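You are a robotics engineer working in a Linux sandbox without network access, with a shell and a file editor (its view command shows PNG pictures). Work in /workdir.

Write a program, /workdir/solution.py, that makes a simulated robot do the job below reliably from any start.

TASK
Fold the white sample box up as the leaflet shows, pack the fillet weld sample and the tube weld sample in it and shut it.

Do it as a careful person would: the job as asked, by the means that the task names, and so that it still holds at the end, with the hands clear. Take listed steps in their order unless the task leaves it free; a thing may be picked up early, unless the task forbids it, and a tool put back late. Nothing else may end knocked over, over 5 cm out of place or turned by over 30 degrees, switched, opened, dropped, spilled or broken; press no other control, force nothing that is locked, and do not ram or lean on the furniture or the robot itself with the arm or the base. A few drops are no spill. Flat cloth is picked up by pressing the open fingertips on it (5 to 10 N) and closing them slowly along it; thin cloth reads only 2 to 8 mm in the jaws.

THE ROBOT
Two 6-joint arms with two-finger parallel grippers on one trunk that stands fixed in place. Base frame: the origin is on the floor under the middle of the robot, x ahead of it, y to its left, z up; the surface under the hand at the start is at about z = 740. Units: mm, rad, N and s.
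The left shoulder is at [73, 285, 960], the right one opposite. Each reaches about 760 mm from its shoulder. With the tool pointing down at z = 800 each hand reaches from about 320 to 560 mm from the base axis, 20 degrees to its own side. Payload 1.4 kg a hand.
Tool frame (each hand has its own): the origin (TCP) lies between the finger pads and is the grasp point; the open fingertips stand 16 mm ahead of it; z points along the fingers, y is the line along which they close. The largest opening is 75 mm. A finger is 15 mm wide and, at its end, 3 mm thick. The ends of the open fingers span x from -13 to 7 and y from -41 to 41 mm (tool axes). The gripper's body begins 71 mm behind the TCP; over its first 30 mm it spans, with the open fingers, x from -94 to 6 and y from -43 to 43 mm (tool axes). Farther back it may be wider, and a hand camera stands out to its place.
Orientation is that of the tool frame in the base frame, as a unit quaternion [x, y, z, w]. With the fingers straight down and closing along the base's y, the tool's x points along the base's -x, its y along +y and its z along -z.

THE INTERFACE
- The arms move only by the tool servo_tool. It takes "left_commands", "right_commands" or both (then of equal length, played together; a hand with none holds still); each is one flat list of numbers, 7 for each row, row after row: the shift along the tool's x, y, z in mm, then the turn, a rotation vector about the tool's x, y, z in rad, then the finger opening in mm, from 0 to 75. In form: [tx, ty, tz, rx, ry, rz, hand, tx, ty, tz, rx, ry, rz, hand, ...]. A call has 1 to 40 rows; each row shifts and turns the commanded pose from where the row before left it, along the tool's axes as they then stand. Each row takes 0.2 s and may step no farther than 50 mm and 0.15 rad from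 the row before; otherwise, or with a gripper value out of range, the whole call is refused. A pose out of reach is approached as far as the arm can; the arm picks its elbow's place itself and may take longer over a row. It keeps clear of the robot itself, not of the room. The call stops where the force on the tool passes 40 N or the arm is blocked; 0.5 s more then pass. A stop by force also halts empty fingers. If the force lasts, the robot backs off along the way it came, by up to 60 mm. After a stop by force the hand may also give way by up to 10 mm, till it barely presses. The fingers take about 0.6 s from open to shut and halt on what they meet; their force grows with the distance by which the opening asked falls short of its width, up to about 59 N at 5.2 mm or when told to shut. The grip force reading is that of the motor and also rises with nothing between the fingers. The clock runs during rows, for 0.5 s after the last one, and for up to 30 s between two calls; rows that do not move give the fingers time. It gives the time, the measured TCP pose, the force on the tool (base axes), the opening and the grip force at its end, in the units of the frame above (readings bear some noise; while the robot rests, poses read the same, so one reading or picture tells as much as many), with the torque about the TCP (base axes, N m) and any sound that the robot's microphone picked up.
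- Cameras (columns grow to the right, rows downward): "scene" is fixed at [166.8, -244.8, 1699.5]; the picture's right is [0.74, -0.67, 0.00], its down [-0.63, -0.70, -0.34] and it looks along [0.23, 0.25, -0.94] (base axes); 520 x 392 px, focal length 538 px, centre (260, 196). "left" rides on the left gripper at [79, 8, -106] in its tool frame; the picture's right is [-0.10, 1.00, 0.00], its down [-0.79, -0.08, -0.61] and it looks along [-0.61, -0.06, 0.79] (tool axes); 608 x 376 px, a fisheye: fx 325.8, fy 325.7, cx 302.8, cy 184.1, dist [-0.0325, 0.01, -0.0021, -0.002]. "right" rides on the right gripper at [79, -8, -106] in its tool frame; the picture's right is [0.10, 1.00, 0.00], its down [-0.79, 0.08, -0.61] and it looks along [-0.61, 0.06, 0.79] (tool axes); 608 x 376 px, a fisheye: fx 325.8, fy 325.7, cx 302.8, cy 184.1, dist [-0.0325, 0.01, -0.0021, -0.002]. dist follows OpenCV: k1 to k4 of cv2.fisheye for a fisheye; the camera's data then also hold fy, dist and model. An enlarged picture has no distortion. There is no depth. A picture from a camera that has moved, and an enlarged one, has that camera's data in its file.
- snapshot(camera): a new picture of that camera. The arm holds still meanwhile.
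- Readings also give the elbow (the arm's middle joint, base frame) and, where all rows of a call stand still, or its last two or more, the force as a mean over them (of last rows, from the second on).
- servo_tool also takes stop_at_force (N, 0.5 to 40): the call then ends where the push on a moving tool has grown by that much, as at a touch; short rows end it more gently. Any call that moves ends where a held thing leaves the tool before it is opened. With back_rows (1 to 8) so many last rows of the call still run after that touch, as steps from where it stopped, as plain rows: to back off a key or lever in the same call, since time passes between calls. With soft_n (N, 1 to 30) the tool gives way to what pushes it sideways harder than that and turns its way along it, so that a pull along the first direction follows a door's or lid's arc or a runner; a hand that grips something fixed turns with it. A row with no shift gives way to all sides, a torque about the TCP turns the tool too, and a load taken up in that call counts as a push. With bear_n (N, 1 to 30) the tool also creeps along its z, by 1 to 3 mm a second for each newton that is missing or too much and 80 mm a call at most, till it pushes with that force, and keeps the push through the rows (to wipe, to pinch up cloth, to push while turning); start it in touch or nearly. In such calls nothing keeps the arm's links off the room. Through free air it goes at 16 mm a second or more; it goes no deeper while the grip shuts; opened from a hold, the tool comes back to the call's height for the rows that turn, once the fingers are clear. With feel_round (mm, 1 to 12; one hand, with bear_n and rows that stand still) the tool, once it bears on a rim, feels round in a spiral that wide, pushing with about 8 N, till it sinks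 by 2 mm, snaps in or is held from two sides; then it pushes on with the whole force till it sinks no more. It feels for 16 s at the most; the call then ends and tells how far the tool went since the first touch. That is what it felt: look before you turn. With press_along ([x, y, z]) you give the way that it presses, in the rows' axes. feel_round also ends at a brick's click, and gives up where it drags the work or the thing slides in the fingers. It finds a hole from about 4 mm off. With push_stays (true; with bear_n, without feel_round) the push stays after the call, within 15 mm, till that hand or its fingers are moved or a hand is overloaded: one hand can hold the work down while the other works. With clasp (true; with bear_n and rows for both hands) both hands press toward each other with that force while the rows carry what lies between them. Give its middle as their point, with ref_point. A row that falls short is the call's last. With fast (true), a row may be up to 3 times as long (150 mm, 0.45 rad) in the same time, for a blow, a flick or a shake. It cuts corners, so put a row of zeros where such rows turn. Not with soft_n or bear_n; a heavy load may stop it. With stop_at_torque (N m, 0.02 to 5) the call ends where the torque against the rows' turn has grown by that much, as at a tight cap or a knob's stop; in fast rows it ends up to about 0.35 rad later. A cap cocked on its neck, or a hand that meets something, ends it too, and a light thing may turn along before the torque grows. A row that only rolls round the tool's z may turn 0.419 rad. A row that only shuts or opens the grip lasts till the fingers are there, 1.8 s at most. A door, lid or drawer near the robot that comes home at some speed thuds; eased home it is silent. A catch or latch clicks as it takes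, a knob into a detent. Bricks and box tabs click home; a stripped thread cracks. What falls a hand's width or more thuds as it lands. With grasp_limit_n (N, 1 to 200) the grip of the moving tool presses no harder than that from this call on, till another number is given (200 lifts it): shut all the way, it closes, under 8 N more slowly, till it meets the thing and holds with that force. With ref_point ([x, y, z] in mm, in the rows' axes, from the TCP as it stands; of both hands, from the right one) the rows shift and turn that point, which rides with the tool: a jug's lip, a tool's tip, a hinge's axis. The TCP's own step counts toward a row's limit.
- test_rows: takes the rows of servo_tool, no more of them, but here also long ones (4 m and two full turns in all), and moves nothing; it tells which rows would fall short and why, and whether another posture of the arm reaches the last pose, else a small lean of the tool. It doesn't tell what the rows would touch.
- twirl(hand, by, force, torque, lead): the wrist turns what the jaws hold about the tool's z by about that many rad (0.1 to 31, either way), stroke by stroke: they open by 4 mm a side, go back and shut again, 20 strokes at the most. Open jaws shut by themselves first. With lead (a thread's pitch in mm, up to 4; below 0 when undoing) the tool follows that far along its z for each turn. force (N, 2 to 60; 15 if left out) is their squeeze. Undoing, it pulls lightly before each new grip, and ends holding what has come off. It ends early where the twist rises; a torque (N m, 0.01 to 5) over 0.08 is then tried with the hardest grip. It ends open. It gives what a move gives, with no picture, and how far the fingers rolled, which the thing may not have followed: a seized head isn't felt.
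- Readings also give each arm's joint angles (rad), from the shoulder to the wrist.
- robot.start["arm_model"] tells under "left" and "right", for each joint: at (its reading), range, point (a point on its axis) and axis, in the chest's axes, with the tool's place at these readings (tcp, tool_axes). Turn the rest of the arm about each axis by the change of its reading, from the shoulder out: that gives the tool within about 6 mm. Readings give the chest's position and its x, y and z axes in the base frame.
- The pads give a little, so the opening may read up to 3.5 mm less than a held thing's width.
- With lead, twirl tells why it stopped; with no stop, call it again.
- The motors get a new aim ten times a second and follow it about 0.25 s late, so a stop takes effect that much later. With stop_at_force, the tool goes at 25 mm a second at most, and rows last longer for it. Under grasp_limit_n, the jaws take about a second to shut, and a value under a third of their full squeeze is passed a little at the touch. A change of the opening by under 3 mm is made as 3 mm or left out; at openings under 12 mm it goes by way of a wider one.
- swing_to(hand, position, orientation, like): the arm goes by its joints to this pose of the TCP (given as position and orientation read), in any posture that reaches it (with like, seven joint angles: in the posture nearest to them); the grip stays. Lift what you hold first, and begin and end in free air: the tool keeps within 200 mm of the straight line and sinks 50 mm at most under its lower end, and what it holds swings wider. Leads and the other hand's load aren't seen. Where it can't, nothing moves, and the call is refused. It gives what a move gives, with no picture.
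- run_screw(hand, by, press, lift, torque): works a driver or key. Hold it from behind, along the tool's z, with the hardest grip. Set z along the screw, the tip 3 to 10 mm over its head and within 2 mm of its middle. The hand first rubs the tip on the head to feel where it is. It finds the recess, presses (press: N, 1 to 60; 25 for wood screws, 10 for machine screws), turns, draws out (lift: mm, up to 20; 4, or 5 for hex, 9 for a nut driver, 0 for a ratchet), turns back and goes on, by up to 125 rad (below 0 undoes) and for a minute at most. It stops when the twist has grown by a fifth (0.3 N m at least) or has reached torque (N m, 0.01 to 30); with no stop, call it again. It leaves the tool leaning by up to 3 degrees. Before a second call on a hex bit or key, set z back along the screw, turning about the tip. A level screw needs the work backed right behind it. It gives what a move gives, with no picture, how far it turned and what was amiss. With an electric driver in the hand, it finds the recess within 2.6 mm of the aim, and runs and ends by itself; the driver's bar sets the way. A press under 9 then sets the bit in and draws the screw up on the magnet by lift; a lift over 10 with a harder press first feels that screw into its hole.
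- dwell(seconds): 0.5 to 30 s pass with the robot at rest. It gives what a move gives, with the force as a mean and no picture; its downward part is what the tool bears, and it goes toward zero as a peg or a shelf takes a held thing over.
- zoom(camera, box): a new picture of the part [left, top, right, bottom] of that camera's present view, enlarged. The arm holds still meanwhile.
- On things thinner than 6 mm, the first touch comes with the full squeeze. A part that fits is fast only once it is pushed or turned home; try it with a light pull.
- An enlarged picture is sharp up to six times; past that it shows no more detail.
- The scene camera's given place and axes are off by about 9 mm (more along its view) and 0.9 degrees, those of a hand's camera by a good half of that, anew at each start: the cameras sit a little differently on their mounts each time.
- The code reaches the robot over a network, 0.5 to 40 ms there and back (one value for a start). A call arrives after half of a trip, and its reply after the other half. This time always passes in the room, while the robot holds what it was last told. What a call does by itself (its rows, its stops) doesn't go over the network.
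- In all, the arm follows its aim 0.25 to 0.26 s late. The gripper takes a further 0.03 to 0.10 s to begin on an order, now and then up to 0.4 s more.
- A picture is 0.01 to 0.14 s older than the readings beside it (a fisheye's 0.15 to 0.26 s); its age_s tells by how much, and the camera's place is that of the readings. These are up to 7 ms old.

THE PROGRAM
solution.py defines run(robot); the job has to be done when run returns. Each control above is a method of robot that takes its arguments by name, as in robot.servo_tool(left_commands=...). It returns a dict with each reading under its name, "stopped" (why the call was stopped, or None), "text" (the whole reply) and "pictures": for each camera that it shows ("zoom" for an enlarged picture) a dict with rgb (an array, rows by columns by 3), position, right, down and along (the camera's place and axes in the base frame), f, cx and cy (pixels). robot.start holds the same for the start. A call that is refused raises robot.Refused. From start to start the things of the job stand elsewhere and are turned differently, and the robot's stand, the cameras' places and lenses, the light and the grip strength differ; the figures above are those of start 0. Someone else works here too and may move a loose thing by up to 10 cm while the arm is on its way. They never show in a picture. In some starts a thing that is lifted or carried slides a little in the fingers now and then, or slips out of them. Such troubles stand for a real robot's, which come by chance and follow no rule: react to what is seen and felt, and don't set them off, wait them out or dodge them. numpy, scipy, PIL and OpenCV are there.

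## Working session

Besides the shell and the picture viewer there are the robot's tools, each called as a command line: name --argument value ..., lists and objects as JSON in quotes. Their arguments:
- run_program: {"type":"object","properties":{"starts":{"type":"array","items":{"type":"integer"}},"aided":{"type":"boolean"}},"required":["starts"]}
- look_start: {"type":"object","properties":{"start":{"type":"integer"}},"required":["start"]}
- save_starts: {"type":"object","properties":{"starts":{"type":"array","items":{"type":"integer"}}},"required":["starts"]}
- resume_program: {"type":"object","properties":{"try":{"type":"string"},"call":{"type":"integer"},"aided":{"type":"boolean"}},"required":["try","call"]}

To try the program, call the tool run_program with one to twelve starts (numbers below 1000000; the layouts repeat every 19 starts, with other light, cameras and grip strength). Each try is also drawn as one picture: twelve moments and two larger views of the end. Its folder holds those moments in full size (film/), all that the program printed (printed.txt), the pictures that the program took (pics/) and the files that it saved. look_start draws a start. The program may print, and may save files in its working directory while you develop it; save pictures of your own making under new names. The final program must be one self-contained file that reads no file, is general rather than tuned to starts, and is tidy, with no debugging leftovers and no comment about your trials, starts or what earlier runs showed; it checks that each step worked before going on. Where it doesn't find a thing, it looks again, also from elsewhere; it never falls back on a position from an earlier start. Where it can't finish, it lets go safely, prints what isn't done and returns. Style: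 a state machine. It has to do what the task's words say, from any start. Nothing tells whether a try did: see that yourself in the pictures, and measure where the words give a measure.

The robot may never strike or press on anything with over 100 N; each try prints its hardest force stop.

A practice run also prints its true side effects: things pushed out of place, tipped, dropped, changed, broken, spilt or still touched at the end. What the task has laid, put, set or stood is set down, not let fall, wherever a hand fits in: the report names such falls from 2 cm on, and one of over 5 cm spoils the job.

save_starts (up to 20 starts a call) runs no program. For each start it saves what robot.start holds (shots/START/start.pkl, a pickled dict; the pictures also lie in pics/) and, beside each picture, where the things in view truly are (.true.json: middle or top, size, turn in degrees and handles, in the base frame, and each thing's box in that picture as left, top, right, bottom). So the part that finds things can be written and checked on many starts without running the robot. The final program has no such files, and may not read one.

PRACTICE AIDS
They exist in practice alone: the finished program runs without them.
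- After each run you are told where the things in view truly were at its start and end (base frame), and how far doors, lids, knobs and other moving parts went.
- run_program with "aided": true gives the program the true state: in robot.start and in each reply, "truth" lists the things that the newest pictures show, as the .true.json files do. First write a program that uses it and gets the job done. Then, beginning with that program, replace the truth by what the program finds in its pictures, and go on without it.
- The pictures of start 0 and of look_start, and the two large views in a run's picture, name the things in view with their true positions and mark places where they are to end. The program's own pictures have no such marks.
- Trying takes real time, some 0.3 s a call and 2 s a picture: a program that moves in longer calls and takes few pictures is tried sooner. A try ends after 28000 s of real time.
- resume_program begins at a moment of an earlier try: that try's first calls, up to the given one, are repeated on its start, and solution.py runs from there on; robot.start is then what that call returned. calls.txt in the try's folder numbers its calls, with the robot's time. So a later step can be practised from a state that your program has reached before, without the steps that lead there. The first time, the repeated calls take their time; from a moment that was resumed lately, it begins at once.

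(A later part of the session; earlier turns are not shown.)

```bash
cd /workdir && cat src/g_crew.py
```

```text
# ---- Two hands at work: one holds the box, the other makes a stroke.

OTHER = {'left': 'right', 'right': 'left'}
STANDBY = {h: pose(aim(-UP, [0, 1, 0]), [290, 330 * SIDE[h], 950]) for h in HANDS}
LOOKOUTS = {h: [pose(about(CROSSWISE, -tilt) @ aim(-UP, CROSSWISE), (x, y * SIDE[h], z))
                for x, y, z, tilt in ((290, 330, 990, 0), (320, 130, 990, 0), (400, 260, 1060, 22))] for h in HANDS}
VIEW_DISTANCE = 125.0
HOLD_FORCE, DRAG_FORCE, TABLE_GRIP = 23.0, 8.0, 0.42
GUIDE_GAIN = np.array([0.12, 0.12, 0.35])  # N / mm
EASY, DRAG_COST = 20.0, 5.0
BETWEEN_ARMS = np.array([380.0, 0.0])
PLACES = np.array([(x, y, math.radians(yaw)) for x in range(300, 501, 25) for y in range(-175, 246, 35)
                   for yaw in range(-60, 61, 15)])
STEPS = np.array([(x, y, math.radians(yaw)) for x in range(-60, 61, 15) for y in range(-60, 61, 20) for yaw in (-8, 0, 8)])
DRAG_SPOTS = [(0, 0, 0), (30, 40, 0.5), (-30, 40, 0.5), (30, -40, 0.5), (-30, -40, 0.5)]
ROLL = ['front', 'top', 'inner', 'front ear+', 'front ear-']
FINGER_END = np.array([(x, y, z) for z, back, thick in ((16, -13, 3.2), (-8, -24, 9), (-24, -39, 16)) for x in (back, 7)
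                       for y in (0, thick)], float)


def finger_at(place, R, opening=0.0, finger=0):
    """The tool pose that puts the end of one finger's pad (finger 1 or -1, or 0 for between them) at a place."""
    return pose(R, place - R @ (TIP + [0, finger * opening / 2, -0.5]))


def against(place, normal, R, opening, finger, gap=0.0):
    """The tool pose at which a finger (0: both, shut), its end as high as a place, stands a gap off a steep plane there."""
    T = finger_at(place, R, opening, finger)
    hull = np.vstack([(FINGER_END + [0, opening / 2, 0]) * [1, s, 1] for s in ((finger,) if finger else (1, -1))])
    away = normal * [1, 1, 0] / (1 - normal[2] ** 2)
    return pose(p=away * (gap - dot(apply(T, hull) - place, normal).min())) @ T


def holding_turns():
    """Orientations for a shut hand that presses down, and what each costs."""
    turns, costs = [], []
    for lean in (0, 18, 32, 45):
        for toward in np.arange(0, 360, 30) if lean else (0,):
            for roll in np.radians(np.arange(0, 360, 30)):
                turns.append(about(level(math.radians(toward)), lean) @ aim(-UP, level(roll)))
                costs.append((lean / 22) ** 2)
    return np.array(turns), np.array(costs)


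HOLD_TURNS, HOLD_COSTS = holding_turns()


def hovering(T, height, along=0.4):
    """A pose drawn back till it is this much higher: straight up (along = 0), along its fingers (1) or in between."""
    back = (1 - along) * UP - along * T[..., :3, 2]
    T = T.copy()
    T[..., :3, 3] += back * height / back[..., 2:]
    return T


def hover(opening):
    """How high over a hold a hand comes and goes, and how far along its fingers."""
    return (50, 1.0) if opening else (70, 0.0)


def heading(way, later):
    return unit(apply(later.T, TIP) - apply(way.T, TIP))


def raised(hand, T, height):
    """A pose lifted to a height over the table, and drawn toward the arm's root as far as its reach demands."""
    T = pose(p=(0, 0, max(0, TABLE + height - T[2, 3]))) @ T
    home = unit((ROOT * [1, SIDE[hand], 1] - T[:3, 3]) * [1, 1, 0])
    for _ in range(4):
        T = pose(p=home * max(0, 20 - joints_for(hand, T)[1])) @ T
    return T


def remoteness(places, place):
    """How far the box's ends move between places, roughly."""
    return np.linalg.norm((places - place) * [1, 1, 170], axis=-1)


def detours(hand, start, goal):
    """Poses to pass through between two others, the plainest first."""
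    yield []
    pairs = [[raised(hand, T, height) for T in (start, goal)] for height in (130, 190, 260)]
    yield from pairs
    yield from ([a, STANDBY[hand], b] for a, b in pairs)
    ends = joints_for(hand, np.array([start, goal, STANDBY[hand]]))[0]
    dice = np.random.default_rng(0)
    for k in range(60):
        q = dice.dirichlet([1, 1, 0.7]) @ ends + dice.normal(0, [0.2, 0.15, 0.15, 0.25, 0.25, 0.5])
        middle = raised(hand, arm_at(hand, np.clip(q, JOINT_LOW + 0.3, JOINT_HIGH - 0.3))[0], 110)
        yield [pairs[0][0]] * (k % 2) + [middle] + [pairs[0][1]] * (k // 2 % 2)


def joint_path(hand, stops):
    """Tool poses, a row apart, on the way by the joints from stop to stop."""
    q = []
    for a, b in zip(stops, stops[1:]):
        T = arm_at(hand, np.linspace(a, b, 9))[0]
        shift = np.linalg.norm(np.diff(T[:, :3, 3], axis=0), axis=1).max()
        turn = np.linalg.norm(rotvec(np.swapaxes(T[:-1, :3, :3], 1, 2) @ T[1:, :3, :3]), axis=1).max()
        q += list(np.linspace(a, b, 1 + math.ceil(8 * max(shift / 36, turn / 0.12, 1e-3)))[1:])
    return arm_at(hand, np.array(q))[0]


class Stroke:
    """One way of doing a move: a hand, a cost and phases, lists of stops in the box frame from above the work to clear of it."""

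    def __init__(self, hand, cost, *phases):
        self.hand, self.cost, self.phases = hand, cost, phases
        self.ways = [way for phase in phases for way in phase]
        self.style = (hand, *np.round(self.ways[0].T[:3, :3].ravel(), 1))

    def twist(self, pivots):
        """The most that the stroke twists the box about each of these points (N mm)."""
        tips, pushes = np.array([apply(way.T, way.point) for way in self.ways]), np.array([way.push for way in self.ways])
        return np.abs(cross(tips - pivots[:, None], pushes)[..., 2]).max(1)


class Holds:
    """Tool poses in the box frame at which a hand could hold the box, with their costs.

    The hand comes with its fingers this far open, shuts them and pushes; the panels that it touches are no obstacles.
    It must also have room when it is shifted by any of its later moves."""

    def __init__(self, T, cost, push, opening=0.0, touched=()):
        self.T, self.cost, self.push, self.opening, self.touched = np.array(T), np.array(cost), push, opening, list(touched)
        self.later = []


def pressing(spots, push=-HOLD_FORCE * UP, height=CARD + 1, turns=slice(None)):
    """Shut fingertips on the card at one of these spots (x, y, cost)."""
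    T = [pose(R, (x, y, height) - R @ TIP) for x, y, _ in spots for R in HOLD_TURNS[turns]]
    return Holds(T, [spot[2] + cost for spot in spots for cost in HOLD_COSTS[turns]], push, 0.0, ROLL * (height > 20))


def pinching(angles, walls, alongs, force):
    """The fingers on both faces of one of these standing walls, at one of these places along it."""
    frames, T, costs = panel_poses(angles), [], []
    for wall, finger, along, (slant, cost) in itertools.product(walls, (1, -1), alongs,
                                                                both_ways((14, 0.5), (28, 1.5), (42, 3.5))):
        point, axis = (np.array([*v, 0.0]) for v in PANELS[wall][1:3])
        out = cross(UP, axis)
        place = point + 38 * out + along * np.abs(axis) + 3.3 * (wall == 'front') * UP
        T.append(frames[wall] @ finger_at(place, about(UP, slant) @ aim(-out, finger * UP)))
        costs.append(cost + abs(along - alongs[0]) / 60)
    return Holds(T, costs, -force * UP, 44.0, list(walls) + ROLL * ('front' in walls))


class Job:
    """Strokes that would each do a move, the ways to hold the box meanwhile, the panels touched and the angles passed.

    A touchy job fails if the box turns under the hold."""

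    def __init__(self, strokes, holds, worked, sweep=(), touchy=False):
        self.strokes, self.holds, self.worked, self.sweep, self.touchy = strokes, holds, worked, sweep, touchy
        self.margin, self.refused = 0.0, []
        work = np.mean([stroke.ways[len(stroke.ways) // 2].T[:2, 3] for stroke in strokes], 0)
        self.place = np.array([*(BETWEEN_ARMS - (work + holds.T[:, :2, 3].mean(0)) / 2), 0.0])


class Hold:
    """A hand that holds the box down; T is its true pose in the box frame, anchor its readings there."""

    def __init__(self, hand, T, push, opening):
        self.hand, self.T, self.push, self.opening, self.anchor = hand, T, push, opening, None

    def over(self, height=None):
        usual, along = hover(self.opening)
        return hovering(self.T, height or usual, along)


class Crew:
    """Both hands at work on the box: one holds it down while the other makes strokes."""

    def __init__(self, world):
        self.world, self.rig = world, world.rig
        self.hold, self.worker, self.worked, self.made = None, 'right', [], collections.defaultdict(list)

    def poses(self, hand, ways):
        B = self.world.box
        return Poses(self.world, hand, B @ np.array([w.T for w in ways]), np.array([w.opening for w in ways], float),
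                     np.array([w.push for w in ways]) @ B[:3, :3].T, np.array([w.point for w in ways]))

    def readings(self, hand, ways):
        B = self.world.box
        return [Way(self.world.reading_for(hand, B @ w.T), w.opening, B[:3, :3] @ w.push, w.pace, w.point) for w in ways]

    def card(self, but=(), **changes):
        """Points on the standing panels and on what is packed."""
        world = self.world
        return apply(world.box,
                     np.vstack([card_points({**world.angles, **changes}, but)] + [thing.points() for thing in world.packed]))

    def price(self, job, stroke):
        """A stroke's cost; one that was made before gives way to others."""
        return stroke.cost + 5 * sum(style == stroke.style for style, _ in self.made[job.worked[0]])

    def swept(self, job):
        """Points that the card passes in a job, in the box frame."""
        points = np.vstack([self.card(job.holds.touched, **angles) for angles in [{}, *job.sweep]])
        return apply(inv(self.world.box), points[np.unique(points.round(), axis=0, return_index=True)[1]])

    def place_cost(self, job, places, swept):
        """The cost of doing a job with the box at these places: near the robot's platform, or where it was often tried."""
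        tried = sum(remoteness(places, place) < 45 for _, place in self.made[job.worked[0]])
        cramped = np.array([tightness(platform_gap(apply(box_pose(place), swept)) + 5) for place in places])
        return 6 * np.maximum(tried - 1, 0) + cramped

    def free_holds(self, hand, holds, card):
        """The holds that are free of everything but the other hand: box poses, Poses, costs."""
        T, cost = holds.T, holds.cost + 6
        if self.hold and self.hold.hand == hand and np.array_equal(self.hold.push, holds.push):
            cost = cost - 6 * (np.abs(T - self.hold.T).max((1, 2)) < 1e-6)
        poses = Poses(self.world, hand, self.world.box @ T, holds.opening / 2, self.world.box[:3, :3] @ holds.push)
        poses.room = np.minimum.reduce([poses.room, self.world.table.depth(poses.T[:, :3, :3] @ TIP + poses.T[:, :3, 3]) - 25,
                                        3 * arm_room(self.world, hand, hovering(poses.T, *hover(holds.opening)))])
        keep = np.argsort(cost + tightness(poses.room))[:min(700, np.sum(poses.room > 0))]
        poses = poses.pick(keep)
        poses.room = np.minimum.reduce([poses.room, poses.gap_to(card, 4), poses.gap_to(self.world.clutter)])
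        for shift in holds.later:
            poses.room = np.minimum(poses.room,
                                    Poses(self.world, hand, self.world.box @ pose(p=shift) @ T[keep], 0.0, NO_PUSH).room + 4)
        free = poses.room > 0
        return T[keep][free], poses.pick(free), cost[keep][free]

    def choose(self, job):
        """The cost of the roomiest stroke for a job, the stroke, and a hold to go with it."""
        card, swept = self.card(job.worked), self.swept(job)
        ranked, here = [], self.place_cost(job, self.world.belief.x[None, BOX], swept)[0]
        for stroke in job.strokes:
            poses = self.poses(stroke.hand, stroke.ways)
            room = poses.room.min()
            if room > 0:
                room = min(room, poses.gap_to(card, 8).min(), poses.gap_to(self.world.clutter).min())
            if room > 0:
                ranked.append((here + self.price(job, stroke) + tightness(room, job.margin), stroke, poses))
        best, holds = (np.inf, None, None), {}
        for own, stroke, poses in sorted(ranked, key=lambda entry: entry[0])[:14]:
            if own >= best[0]:
                break
            hand = OTHER[stroke.hand]
            if hand not in holds:
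                holds[hand] = self.free_holds(hand, job.holds, apply(self.world.box, swept))
            T, held, cost = holds[hand]
            if len(T):
                twist = (stroke.twist(T[:, :3, 3]) / 220) ** 2
                room = np.minimum(held.room, held.gap_from(poses))
                total = own + cost + twist + job.touchy * twist ** 2 + tightness(room, job.margin)
                for style, refused in job.refused:
                    apart = np.linalg.norm((T - refused) * [60, 60, 60, 1], axis=(1, 2))
                    total += (4 + 12 * (style == stroke.style)) * np.exp(-apart / 80)
                if total.min() < best[0]:
                    best = (total.min(), stroke, Hold(hand, T[total.argmin()], job.holds.push, job.holds.opening))
        return best

    def better_place(self, job, to_beat):
        """The place (x, y, turn) for the box that makes most room for a job, or None if none beats a cost."""
        world, home = self.world, self.world.belief.x[BOX].copy()
        if self.standing_walls():
            places = np.vstack([PLACES, home + STEPS])
        else:
            places = np.vstack([PLACES[PLACES[:, 2] == 0] + [0, 0, home[2]], home + STEPS[STEPS[:, 2] == 0]])
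        effort = DRAG_COST + remoteness(places, home) / 40 + world.slide_cost(places)
        places, effort = places[np.isfinite(effort)], effort[np.isfinite(effort)]
        boxes, own = np.array([box_pose(place) for place in places]).reshape(-1, 1, 4, 4), np.full(len(places), np.inf)
        for stroke in job.strokes:
            T = boxes @ np.array([w.T for w in stroke.ways[::3]])
            room = arm_room(world, stroke.hand, T.reshape(-1, 4, 4)).reshape(T.shape[:2]).min(1)
            own = np.minimum(own, self.price(job, stroke) + tightness(room))
        own += self.place_cost(job, places, self.swept(job)[::5])
        hope = own + effort + remoteness(places, job.place) / 15
        best, tried = (to_beat, None), np.array([home])
        for k in np.argsort(hope):
            if len(tried) > (12 if best[0] < 35 else 30):
                break
            if own[k] + effort[k] + 6 < best[0] and remoteness(tried, places[k]).min() > 35:
                tried = np.vstack([tried, places[k]])
                world.belief.x[BOX] = places[k]
                best = min(best, (self.choose(job)[0] + effort[k], places[k]), key=lambda entry: entry[0])
        world.belief.x[BOX] = home
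        return best[1]

    def standing_walls(self):
        return [name for name in ('side+', 'side-', 'front') if self.world.angles[name] > 70]

    def shunt(self, place):
        """Slides and turns the box over the table by a standing wall."""
        world, home, best = self.world, self.world.belief.x[BOX].copy(), (np.inf, None)
< truncated lines 290-347 >
...3] - start)[:2]
        world.nudged(8.0, 5.0)
        self.let_go()
        self.inspect(hand)

    def release(self):
        if self.hold:
            self.withdraw(OTHER[self.hold.hand])
            self.let_go()

    def nearer_hand(self):
        return min(HANDS, key=lambda hand: np.linalg.norm(self.world.box[:3, 3] - STANDBY[hand][:3, 3]))

    def standing(self, hand):
        return Poses(self.world, hand, self.world.tool(hand, self.rig.goal[hand])[None], self.rig.opening[hand],
                     self.rig.push[hand])

    def route(self, hand, goal, opening, escape=False):
        """The roomiest of a few ways through free air to a true pose: how much room it lacks, and its rows.

        An escape pays no heed to the card round the hand."""
        start, other = self.world.tool(hand, self.rig.goal[hand]), self.standing(OTHER[hand])
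        card, foot, tight, asked = self.card()[:0 if escape else None], foot_error(hand, self.world.belief.x), [], 0
        for via in itertools.islice(detours(hand, start, goal), 3 * escape, None):
            stops, stretch = joints_for(hand, inv(foot) @ np.array([start] + via + [goal]))
            if stretch[1:].min() < 0:
                continue
            path = foot @ joint_path(hand, stops)
            poses = Poses(self.world, hand, path,
                          np.maximum(opening, self.rig.opening[hand] * (np.arange(len(path)) < 5)), NO_PUSH)
            room = np.minimum.reduce([poses.room, poses.gap_to(card), poses.gap_to(self.world.clutter), poses.gap_from(other) + 6,
                                      poses.true[:, :, 2].min(1) - TABLE])
            lack = (np.minimum(min(room[0], room[-1]) - 1, 18) - room).max()
            rows = [Way(T, opening) for T in arm_at(hand, poses.q)[0]]
            leaving = np.logical_and.accumulate(room <= 0)
            if np.any(room <= leaving * max(room[0] - 3, -15)) or not in_reach(hand, rows):
                continue
            if lack > 0 or leaving[0]:
                tight.append((max(lack, 0) - room[leaving].sum(), rows))
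            elif (asked := asked + 1) < 10 and self.rig.could_play({hand: rows}):
                return 0.0, rows
        tight.sort(key=lambda entry: entry[0])
        return next((entry for entry in tight[:6] if self.rig.could_play({hand: entry[1]})), (np.inf, None))

    def travel(self, hand, goal, opening):
        lack, rows = self.route(hand, goal, opening)
        if lack > 0 and not self.hold and goal is not STANDBY[hand]:
            self.withdraw(OTHER[hand])
            lack, rows = self.route(hand, goal, opening)
        if rows is None and goal is STANDBY[hand]:
            rows = self.route(hand, goal, opening, escape=True)[1]
        if rows is None:
            raise NoWay(f'no free way for the {hand} hand')
        self.follow(hand, rows)

    def follow(self, hand, rows):
        stop = self.rig.play({hand: rows}, rest=2)
        if stop:
            raise Trouble(f'the {hand} hand was stopped on its way: {stop}')

    def withdraw(self, hand):
        if np.linalg.norm(self.world.tool(hand)[:3, 3] - STANDBY[hand][:3, 3]) > 25:
            self.travel(hand, STANDBY[hand], self.rig.opening[hand])

    def vantage(self, hand, target, creases, eyes):
        """The pose that shows a point and these creases best, from another place than any of these; None if there is none."""
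        world = self.world
        T = np.array([pose(R, target - VIEW_DISTANCE * R[:, 2]) for R in HOLD_TURNS])
        poses = Poses(world, hand, T, self.rig.opening[hand], NO_PUSH)
        cost = HOLD_COSTS / 2 + np.abs(poses.q - self.rig.joints[hand]).max(1) + tightness(poses.room)
        poses, cost = poses.pick(np.argsort(cost)[:200]), np.sort(cost)[:200]
        cost += tightness(np.minimum.reduce([poses.gap_to(self.card()), poses.gap_to(world.clutter),
                                             poses.gap_from(self.standing(OTHER[hand]))]))
        lenses, tried, best = poses.T[:, :3, :3] @ LENS + poses.T[:, :3, 3], [], (np.inf, None)
        for k in np.argsort(cost)[:np.isfinite(cost).sum()]:
            if len(tried) < 24 and all(np.linalg.norm(lenses[k] - eye) > gap for group, gap in ((eyes, 80), (tried, 45))
                                       for eye in group):
                tried.append(lenses[k])
                best = min(best, (cost[k] - 4 * world.clarity(hand, poses.T[k], creases), poses.T[k]), key=lambda entry: entry[0])
        return best[1]

    def looks(self, hand, target=None, here=True):
        """Looks from where a hand is, then from one side after another, at a point or else at what is unclear of the box.

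        Yields whether the box showed."""
        world, eyes = self.world, []
        if here:
            eyes.append(apply(world.tool(hand), LENS))
            yield world.look(hand)
        for _ in range(3):
            creases, frames = world.unclear, panel_poses(world.angles)
            middle = np.mean([apply(frames[name], PANEL_POINTS[name]).mean(0) for name in creases or ['base']], 0)
            T = self.vantage(hand, apply(world.box, middle) if target is None else target, creases, eyes)
            if T is None:
                return
            eyes.append(apply(T, LENS))
            rows = self.route(hand, T, self.rig.opening[hand])[1]
            if rows:
                self.follow(hand, rows)
                yield world.look(hand)

    def inspect(self, hand):
        """Looks at the box till its place and its creases are clear, with the other hand too if need be."""
        world, shown = self.world, False
        for here in (True, False):
            if not here:
                self.release()
                self.withdraw(hand)
                hand = OTHER[hand]
            for fits in self.looks(hand, here=here):
                shown |= fits
                if shown and not world.unclear:
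                    return
        if not shown:
            world.found = False
            raise Trouble('the box is not where it was')
        for crease in world.unclear:
            world.expect(crease, world.angles[crease], 2.4)

    def approach(self, hand, T, opening):
        """Brings a hand to a pose in the box frame; False if the box turns out not to be as it was thought to be."""
        world, hold = self.world, self.hold
        before = world.belief.x[:17].copy()
        self.travel(hand, world.box @ T, opening)
        there = self.rig.goal[hand]
        self.inspect(hand)
        moved, bent = remoteness(world.belief.x[BOX], before[BOX]), np.abs(world.belief.x[ANGLES] - before[ANGLES]).max()
        if moved > 25 or bent > 12 or self.hold is not hold:
            return False
        if self.rig.goal[hand] is not there:
            self.travel(hand, world.box @ T, opening)
        return True

    def take_hold(self, hold):
        """False if the box has moved meanwhile."""
        hand, world, rig = hold.hand, self.world, self.rig
        self.withdraw(OTHER[hand])
        if not self.approach(hand, hold.over(), hold.opening):
            return False
        if hold.opening:
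            self.perform(hand, [Way(hold.T, hold.opening, pace=12), Way(hold.T, 0.0, pace=6)], rest=3)
        else:
            self.perform(hand, [Way(hold.over(8), 0.0, pace=20), Way(hold.T, 0.0, -3 * UP, 4)])
        hold.anchor, self.hold = rig.at[hand].copy(), hold
        self.lean()
        world.nudged(2.0, 0.8)
        return True

    def lean(self):
        return self.rig.move(self.hold.hand, Way(self.hold.anchor, 0.0, self.world.box[:3, :3] @ self.hold.push))

    def let_go(self):
        if self.hold:
            hold, self.hold = self.hold, None
            self.rig.move(hold.hand, Way(hold.anchor, 0.0), Way(hold.anchor, hold.opening, pace=6), *self.readings(
                hold.hand, [Way(hold.over(8), pace=4), Way(hold.over(), pace=20)]))
            self.world.nudged(2.0, 0.8)

    def back_off(self):
        """After a mishap: lifts the free hand clear of the box, then the one that holds it."""
        world, rig, hold = self.world, self.rig, self.hold
        self.hold = None
        if hold and in_reach(hold.hand, [Way(rig.at[hold.hand])]):
            rig.play({hold.hand: [Way(rig.at[hold.hand], 0.0, -10 * UP)] * 3})
        for hand in sorted(HANDS, key=lambda h: bool(hold) and h == hold.hand):
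            T, opening = world.tool(hand), max(rig.width[hand], 24.0 * (rig.width[hand] > 1.5))
            rise = min(TABLE + 120 - T[2, 3], 90.0)
            for along in (0.4, 1.0, 0.0) if rise > 0 else ():
                rows = rig.track(hand, [Way(rig.at[hand], opening, pace=8),
                                        Way(world.reading_for(hand, hovering(T, rise, along)), pace=10)])
                if in_reach(hand, rows) and rig.could_play({hand: rows}) and not rig.play({hand: rows}, grasp_limit_n=200):
                    break
            rows = self.route(hand, STANDBY[hand], opening)[1] if hold and hand != hold.hand else None
            if rows:
                rig.play({hand: rows})
        world.nudged(10.0, 4.0)
        for crease in self.worked:
            world.bent(crease, 20.0)
        self.worked = []

    def retire(self):
        """Lets go of the box and takes both hands away from it."""
        for attempt in range(4):
                if attempt:
                    self.back_off()
                self.release()
                for hand in HANDS:
                    self.withdraw(hand)
                return

    def arrange(self, job):
        """Chooses a stroke, and has the box placed and held for it; None if the box has moved meanwhile."""
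        cost, stroke, hold = self.choose(job)
        for _ in range(4):
            place = self.better_place(job, cost) if cost > EASY else None
            if place is None:
                break
            self.shunt(place) if self.standing_walls() else self.drag(place)
            cost, stroke, hold = self.choose(job)
        if stroke is None:
            raise NoRoom(f'no room to work on the {job.worked[0]}')
        kept = self.hold and hold.hand == self.hold.hand and np.array_equal(hold.T, self.hold.T)
        if kept and np.linalg.norm(self.lack(hold.hand, hold)[:2]) < 14:
            return stroke
        self.release()
        return stroke if self.take_hold(hold) else None

    def prepare(self, job):
        """Brings a hand to the first stop of a stroke that the robot itself finds clear."""
        self.worked = []
        for _ in range(5):
            with contextlib.suppress(NoWay):
                stroke = self.arrange(job)
                if not stroke or not self.approach(stroke.hand, stroke.ways[0].T, stroke.ways[0].opening):
                    continue
                rows = self.rig.track(stroke.hand, self.readings(stroke.hand, stroke.ways))
                if in_reach(stroke.hand, rows, 3.0) and self.rig.could_play(self.with_hold(stroke.hand, rows)):
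                    self.worker, self.worked = stroke.hand, job.worked
                    self.made[job.worked[0]].append((stroke.style, self.world.belief.x[BOX].copy()))
                    self.world.nudged(4.0, 1.5)
                    return stroke
                job.refused.append((stroke.style, self.hold.T))
            job.margin += 7
        raise Trouble(f'the arms have no room at the {job.worked[0]}')

    def with_hold(self, hand, rows):
        """A hand's rows together with those in which the holding hand leans against its push."""
        if not self.hold or self.hold.hand == hand:
            return {hand: rows}
        push = self.world.box[:3, :3] @ self.hold.push
        return {hand: rows, self.hold.hand: [Way(self.hold.anchor, 0.0, push - 0.7 * row.push * [1, 1, 0]) for row in rows]}

    def perform(self, hand, ways, **options):
        """Plays stops given in the box frame."""
        rig, hold = self.rig, self.hold
        rows = rig.track(hand, self.readings(hand, ways))
        stop = rows and rig.play(self.with_hold(hand, rows), **options)
        if stop and hold and hold.hand != hand and f'({hold.hand} hand): the force' in stop:  # The joints' friction adds to it.
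            rows, hold.push = rows[min(rig.reached, len(rows) - 1):], 0.8 * hold.push
            stop = self.lean() or rig.play(self.with_hold(hand, rows), **options)
        if stop and stop != 'out of reach':
            raise Trouble(f'the {hand} hand was stopped at its work: {stop}')

    def together(self, ways):
        """Brings both hands to their stops at the same time."""
        stop = self.rig.play({hand: self.rig.track(hand, self.readings(hand, [way])) for hand, way in ways.items()})
        if stop:
            raise Trouble(f'the hands were stopped at their work: {stop}')

    def lack(self, hand, way):
        """How far the fingertips are from a stop, in the box frame."""
        return apply(way.T, TIP) - apply(inv(self.world.box) @ self.world.tool(hand), TIP)

    def creep(self, hand, way, within=2.5):
        """Slides the fingertips over the table to a stop by force alone: a command far ahead of them would dig them in."""
        ahead = unit(way.push * [1, 1, 0])
        for extra in np.arange(0, 3, 0.6):
            short = max(0.0, self.lack(hand, way) @ ahead - 1.5)
            self.perform(hand, [way.changed(-short * ahead, extra * (ahead + 0.3 * UP))])
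            if self.lack(hand, way) @ ahead < within:
                break

    def climb(self, hand, ways):
        """Takes a flap's edge along these stops, pushing harder along its arc where it lags; False if it slips off."""
        extra = 0.0
        for last, way in zip(ways, ways[1:]):
            ahead = heading(last, way)
            for _ in range(3):
                self.perform(hand, [way.changed(push=extra * ahead)])
                lack = self.lack(hand, way)
                if np.linalg.norm(cross(lack, ahead)) > 20:
                    return False
                extra = np.clip(extra + 0.25 * lack @ ahead, -2, 5)
                if lack @ ahead < 6:
                    break
        return True

    def press(self, hand, ways, ahead):
        """Dwells at stops of growing force till the fingertips are as far ahead as they should be."""
        for way in ways:
            self.perform(hand, [way], rest=3)
            if self.lack(hand, way) @ ahead < 1:
                break

    def guide(self, hand, ways, within=6.0, most=5.0):
        """Plays stops one by one, pushing harder toward each till the fingertips are there; returns what the last one lacks."""
        extra = lack = np.zeros(3)
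        for way in ways:
            for _ in range(3):
                self.perform(hand, [way.changed(push=extra)])
                lack = self.lack(hand, way)
                extra = np.clip(extra + lack * GUIDE_GAIN, -most, most)
                if np.linalg.norm(lack) < within:
                    break
        return lack
```

```bash
cd /workdir && cat src/f_plan.py
```

```text
# ---- Room for the arms.

# Balls (x, y, z, radius) round one finger and round the gripper in the tool frame, and round the wrist at its knuckle.
FINGER_BALLS = np.array([(7, -9, 4, 5), (-4, 9, -3, 10), (0, 20, -58, 8), (-36, 16, -46, 9), (-58, 28, -78, 7)], float)
GRIPPER_BALLS = np.array([(x, s * y, z, r) for x, y, z, r in ((-15, 43, -94, 11), (-51, 33, -101, 8), (-98, 30, -74, 11))
                          for s in (1, -1)]
                         + [(-44, 0, -152, 30), (-54, 11, -159, 35), (88, 3, -129, 13), (40, 0, -116, 11)], float)
WRIST_BALLS = np.array([(73, 0, 0, 36), (53, 0, -43, 30), (8, 0, -64, 50)], float)
FOREARM_STOPS, UPPER_ARM_STOPS = np.array([0.2, 0.4, 0.6, 0.8, 1.0]), np.array([0.18, 0.36, 0.54])
RADII = np.concatenate([FINGER_BALLS[:, 3], FINGER_BALLS[:, 3], GRIPPER_BALLS[:, 3], WRIST_BALLS[:, 3],
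                        [33, 33, 33, 35, 42, 38, 38, 38]])
PAST_FINGERS, WRIST_TO_ELBOW, TO_ELBOW = slice(2 * len(FINGER_BALLS), None), slice(-13, -3), slice(-3)
LENS = np.array([82.0, 0.0, -116.0])
AMPLE, TRUNK_MARGIN = 25.0, 12.0


def arm_balls(hand, q, opening):
    T, points, axes = arm_at(hand, q)
    shift = np.asarray(opening)[..., None, None] * [0, 0.5, 0] + np.zeros(q.shape[:-1] + (1, 3))
    local = np.concatenate([(FINGER_BALLS[:, :3] + shift) * [1, s, 1] for s in (1, -1)]
                           + [GRIPPER_BALLS[:, :3] * [1, SIDE[hand], 1] + 0 * shift], -2)
    shoulder, elbow, wrist, knuckle = (points[..., k, None, :] for k in (1, 2, 3, 4))
    ahead = -SIDE[hand] * axes[..., 4, None, :]
    return np.concatenate([local @ np.swapaxes(T[..., :3, :3], -1, -2) + T[..., None, :3, 3],
                           knuckle - WRIST_BALLS[:, :1] * ahead + WRIST_BALLS[:, 2:3] * (knuckle - wrist) / WRIST,
                           wrist + FOREARM_STOPS[:, None] * (elbow - wrist),
                           elbow + UPPER_ARM_STOPS[:, None] * (shoulder - elbow)], -2)


def outside(excess):
    """The distance from a box, given how far a point lies beyond each pair of its faces."""
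    return np.linalg.norm(np.maximum(excess, 0), axis=-1) + np.minimum(excess.max(-1), 0)


def trunk_gap(balls):
    platform = outside(np.maximum(PLATFORM[0] - balls, balls - PLATFORM[1]))
    post = outside(np.stack([np.hypot(balls[..., 0] - ROOT[0], np.abs(balls[..., 1]) - ROOT[1]) - 57,
                             np.maximum(balls[..., 2] - 1023, 880 - balls[..., 2])], -1))
    return (np.minimum(platform, post) - RADII)[..., TO_ELBOW].min(-1)


def platform_gap(points):
    """How far ahead of the robot's platform the card is that stands too high to pass under it."""
    return np.where(points[..., 2] > TABLE + 25, points[..., 0] - PLATFORM[1, 0], np.inf).min(-1)


def arms_gap(one, other):
    """The least gap between one arm along its whole way and each pose of the other."""
    a = one.reshape(-1, 3)
    square = dot(a, a) + dot(other, other)[..., None] - 2 * other @ a.T
    gaps = np.sqrt(np.maximum(square, 0)) - np.tile(RADII, len(a) // len(RADII))
    return (gaps.min(-1) - RADII).min(-1) + 6


def gripper_gap(points, opening):
    """How far points in the tool frame are from the fingers, the gripper's body and its camera."""
    x, y, z = np.moveaxis(points, -1, 0)
    across = np.abs(y) - opening / 2
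    back, thick = np.interp(z, (-62, -8, 16), (-75, -24, -13)), np.interp(z, (-62, -8, 16), (33, 9, 3.5))
    finger = np.maximum.reduce([x - 7, 0.8 * (back - x), -across, 0.93 * (across - thick), z - 16, -62 - z])
    body = np.maximum.reduce([x - 7, -94 - x, np.abs(y) - np.maximum(45, opening / 2 + 36), z + 62, -200 - z])
    return np.minimum.reduce([finger, body, np.linalg.norm(points - LENS, axis=-1) - 24])


def panel_points(outline, spacing=9.0):
    low, high = outline.min(0), outline.max(0)
    grid = np.stack(np.meshgrid(*(np.linspace(a, b, 2 + int((b - a) / spacing)) for a, b in zip(low, high))), -1).reshape(-1, 2)
    flat = np.vstack([grid[depth_inside(half_planes(outline), grid) > -0.1], outline])
    return np.column_stack([flat, np.zeros(len(flat))])


PANEL_POINTS = dict(zip(NAMES, map(panel_points, OUTLINES)))


def card_points(angles, but=()):
    """Points on the panels that stand up from the table, in the box frame."""
    points = np.vstack([apply(T, PANEL_POINTS[name]) for name, T in panel_poses(angles).items() if name not in but])
    return points[points[:, 2] > 6]


def arm_room(world, hand, T):
    """A quick measure of the room that an arm has at poses, by its reach, its joints' ends, the walls and the trunk."""
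    q, stretch = world.joints(hand, T)
    room = np.minimum.reduce([4 * stretch, np.degrees(q[:, 2] - FOREARM_BEND) - 5, spare_turn(q),
                              world.table.wall_gap(T[:, :3, 3] - 200 * T[:, :3, 2]) - 50])
    near = (room > 0) & (T[:, 0, 3] < 360)
    room[near] = np.minimum(room[near], trunk_gap(arm_balls(hand, q[near], 30.0)) - TRUNK_MARGIN)
    return room


class Poses:
    """Poses of one hand in the base frame, with how much room the arm has at each."""

    def __init__(self, world, hand, T, opening, push, point=TIP):
        self.hand, self.T, self.opening = hand, T, opening + np.zeros(len(T))
        self.q, stretch = world.joints(hand, T)
        asked = loaded(hand, self.q, push + np.zeros((len(T), 3)), point)
        self.read, self.asked = arm_balls(hand, self.q, self.opening), arm_balls(hand, asked, self.opening)
        self.true = arm_balls(hand, joints_for(hand, T)[0], self.opening)
        bend = np.minimum(self.q[:, 2], asked[:, 2]) - FOREARM_BEND
        offset = np.linalg.norm(self.asked[:, 0] - self.read[:, 0], axis=1)
        self.room = np.minimum.reduce([4 * stretch, np.degrees(bend) - 5, spare_turn(self.q), spare_turn(asked) + 4,
                                       (MOST_OFFSET + 35 - offset) / 2,
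                                       np.where(T[:, 2, :3] @ TIP + T[:, 2, 3] > TABLE - 3, np.inf, 0),
                                       np.minimum(trunk_gap(self.read), trunk_gap(self.asked)) - TRUNK_MARGIN,
                                       (self.true[:, :, 2] - RADII - TABLE)[:, PAST_FINGERS].min(1),
                                       (world.table.wall_gap(self.true) - RADII).min(1)])

    def pick(self, index):
        part = copy.copy(self)
        for name, value in vars(self).items():
            setattr(part, name, value if name == 'hand' else value[index])
        return part

    def gap_to(self, points, ease=0.0):
        """The room left to these points of the base frame; ease is added for light things that are meant to be near."""
        if not len(points):
            return np.full(len(self.T), AMPLE)
        local = (points - self.T[:, None, :3, 3]) @ self.T[:, :3, :3]
        arm, radii = self.true[:, WRIST_TO_ELBOW], RADII[WRIST_TO_ELBOW]
        square = dot(points, points) + dot(arm, arm)[..., None] - 2 * arm @ points.T
        gap = np.minimum(gripper_gap(local, self.opening[:, None]).min(1), (np.sqrt(np.abs(square.min(-1))) - radii).min(1))
        return gap + ease

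    def gap_from(self, other):
        """The room between each of these poses and all of the other hand's."""
        return np.minimum(arms_gap(other.asked, self.asked) - 10, arms_gap(other.true, self.true) - 14)


def tightness(room, margin=0.0):
    """What little room costs, the more so with a margin; none at all rules a pose out."""
    return np.where(room > 0, np.maximum(AMPLE + margin - room, 0) ** 2 / AMPLE, np.inf)
```

```bash
cd /workdir && awk '{print}' runs/149_start103/calls.txt | cut -c1-150 | tail -130 | awk 'NR%1==0' | cut -c1-110 | tail -70
```

```text
161 304.0 s test_rows
162 312.6 s servo_tool
163 314.8 s servo_tool
164 314.8 s snapshot
165 315.6 s test_rows
166 318.1 s servo_tool
167 318.1 s snapshot
168 318.3 s test_rows
169 321.3 s servo_tool
170 322.7 s servo_tool
171 324.0 s servo_tool
172 325.4 s servo_tool
173 326.9 s servo_tool
174 330.5 s servo_tool
175 335.2 s servo_tool
176 335.3 s snapshot
177 337.3 s test_rows
178 340.7 s servo_tool
179 345.0 s servo_tool
180 345.4 s test_rows
181 348.9 s servo_tool
182 349.0 s test_rows
183 352.3 s servo_tool
184 352.4 s snapshot
185 356.0 s servo_tool
186 356.9 s servo_tool
187 359.1 s servo_tool
188 362.8 s servo_tool
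189 362.9 s snapshot
190 363.5 s test_rows
191 367.3 s servo_tool
192 367.3 s test_rows
193 371.1 s servo_tool
194 371.1 s snapshot
195 373.1 s servo_tool
196 375.5 s servo_tool
197 375.6 s test_rows
198 380.3 s servo_tool
199 380.4 s snapshot
200 380.6 s test_rows
201 389.2 s servo_tool
202 393.1 s servo_tool
203 393.2 s snapshot
204 393.9 s test_rows
205 397.1 s servo_tool
206 397.1 s snapshot
207 397.3 s test_rows
208 400.1 s servo_tool
209 401.2 s servo_tool
210 402.4 s servo_tool
211 403.5 s servo_tool
212 404.7 s servo_tool
213 407.6 s servo_tool
214 412.0 s servo_tool
215 412.0 s snapshot
216 415.7 s test_rows
217 419.5 s servo_tool
218 423.9 s servo_tool
219 424.3 s test_rows
220 428.0 s servo_tool
221 428.1 s test_rows
222 431.9 s servo_tool
223 431.9 s snapshot
224 435.6 s servo_tool
225 436.5 s servo_tool
226 440.7 s servo_tool
227 444.4 s servo_tool
228 444.5 s snapshot
229 447.8 s test_rows
230 450.2 s servo_tool
```

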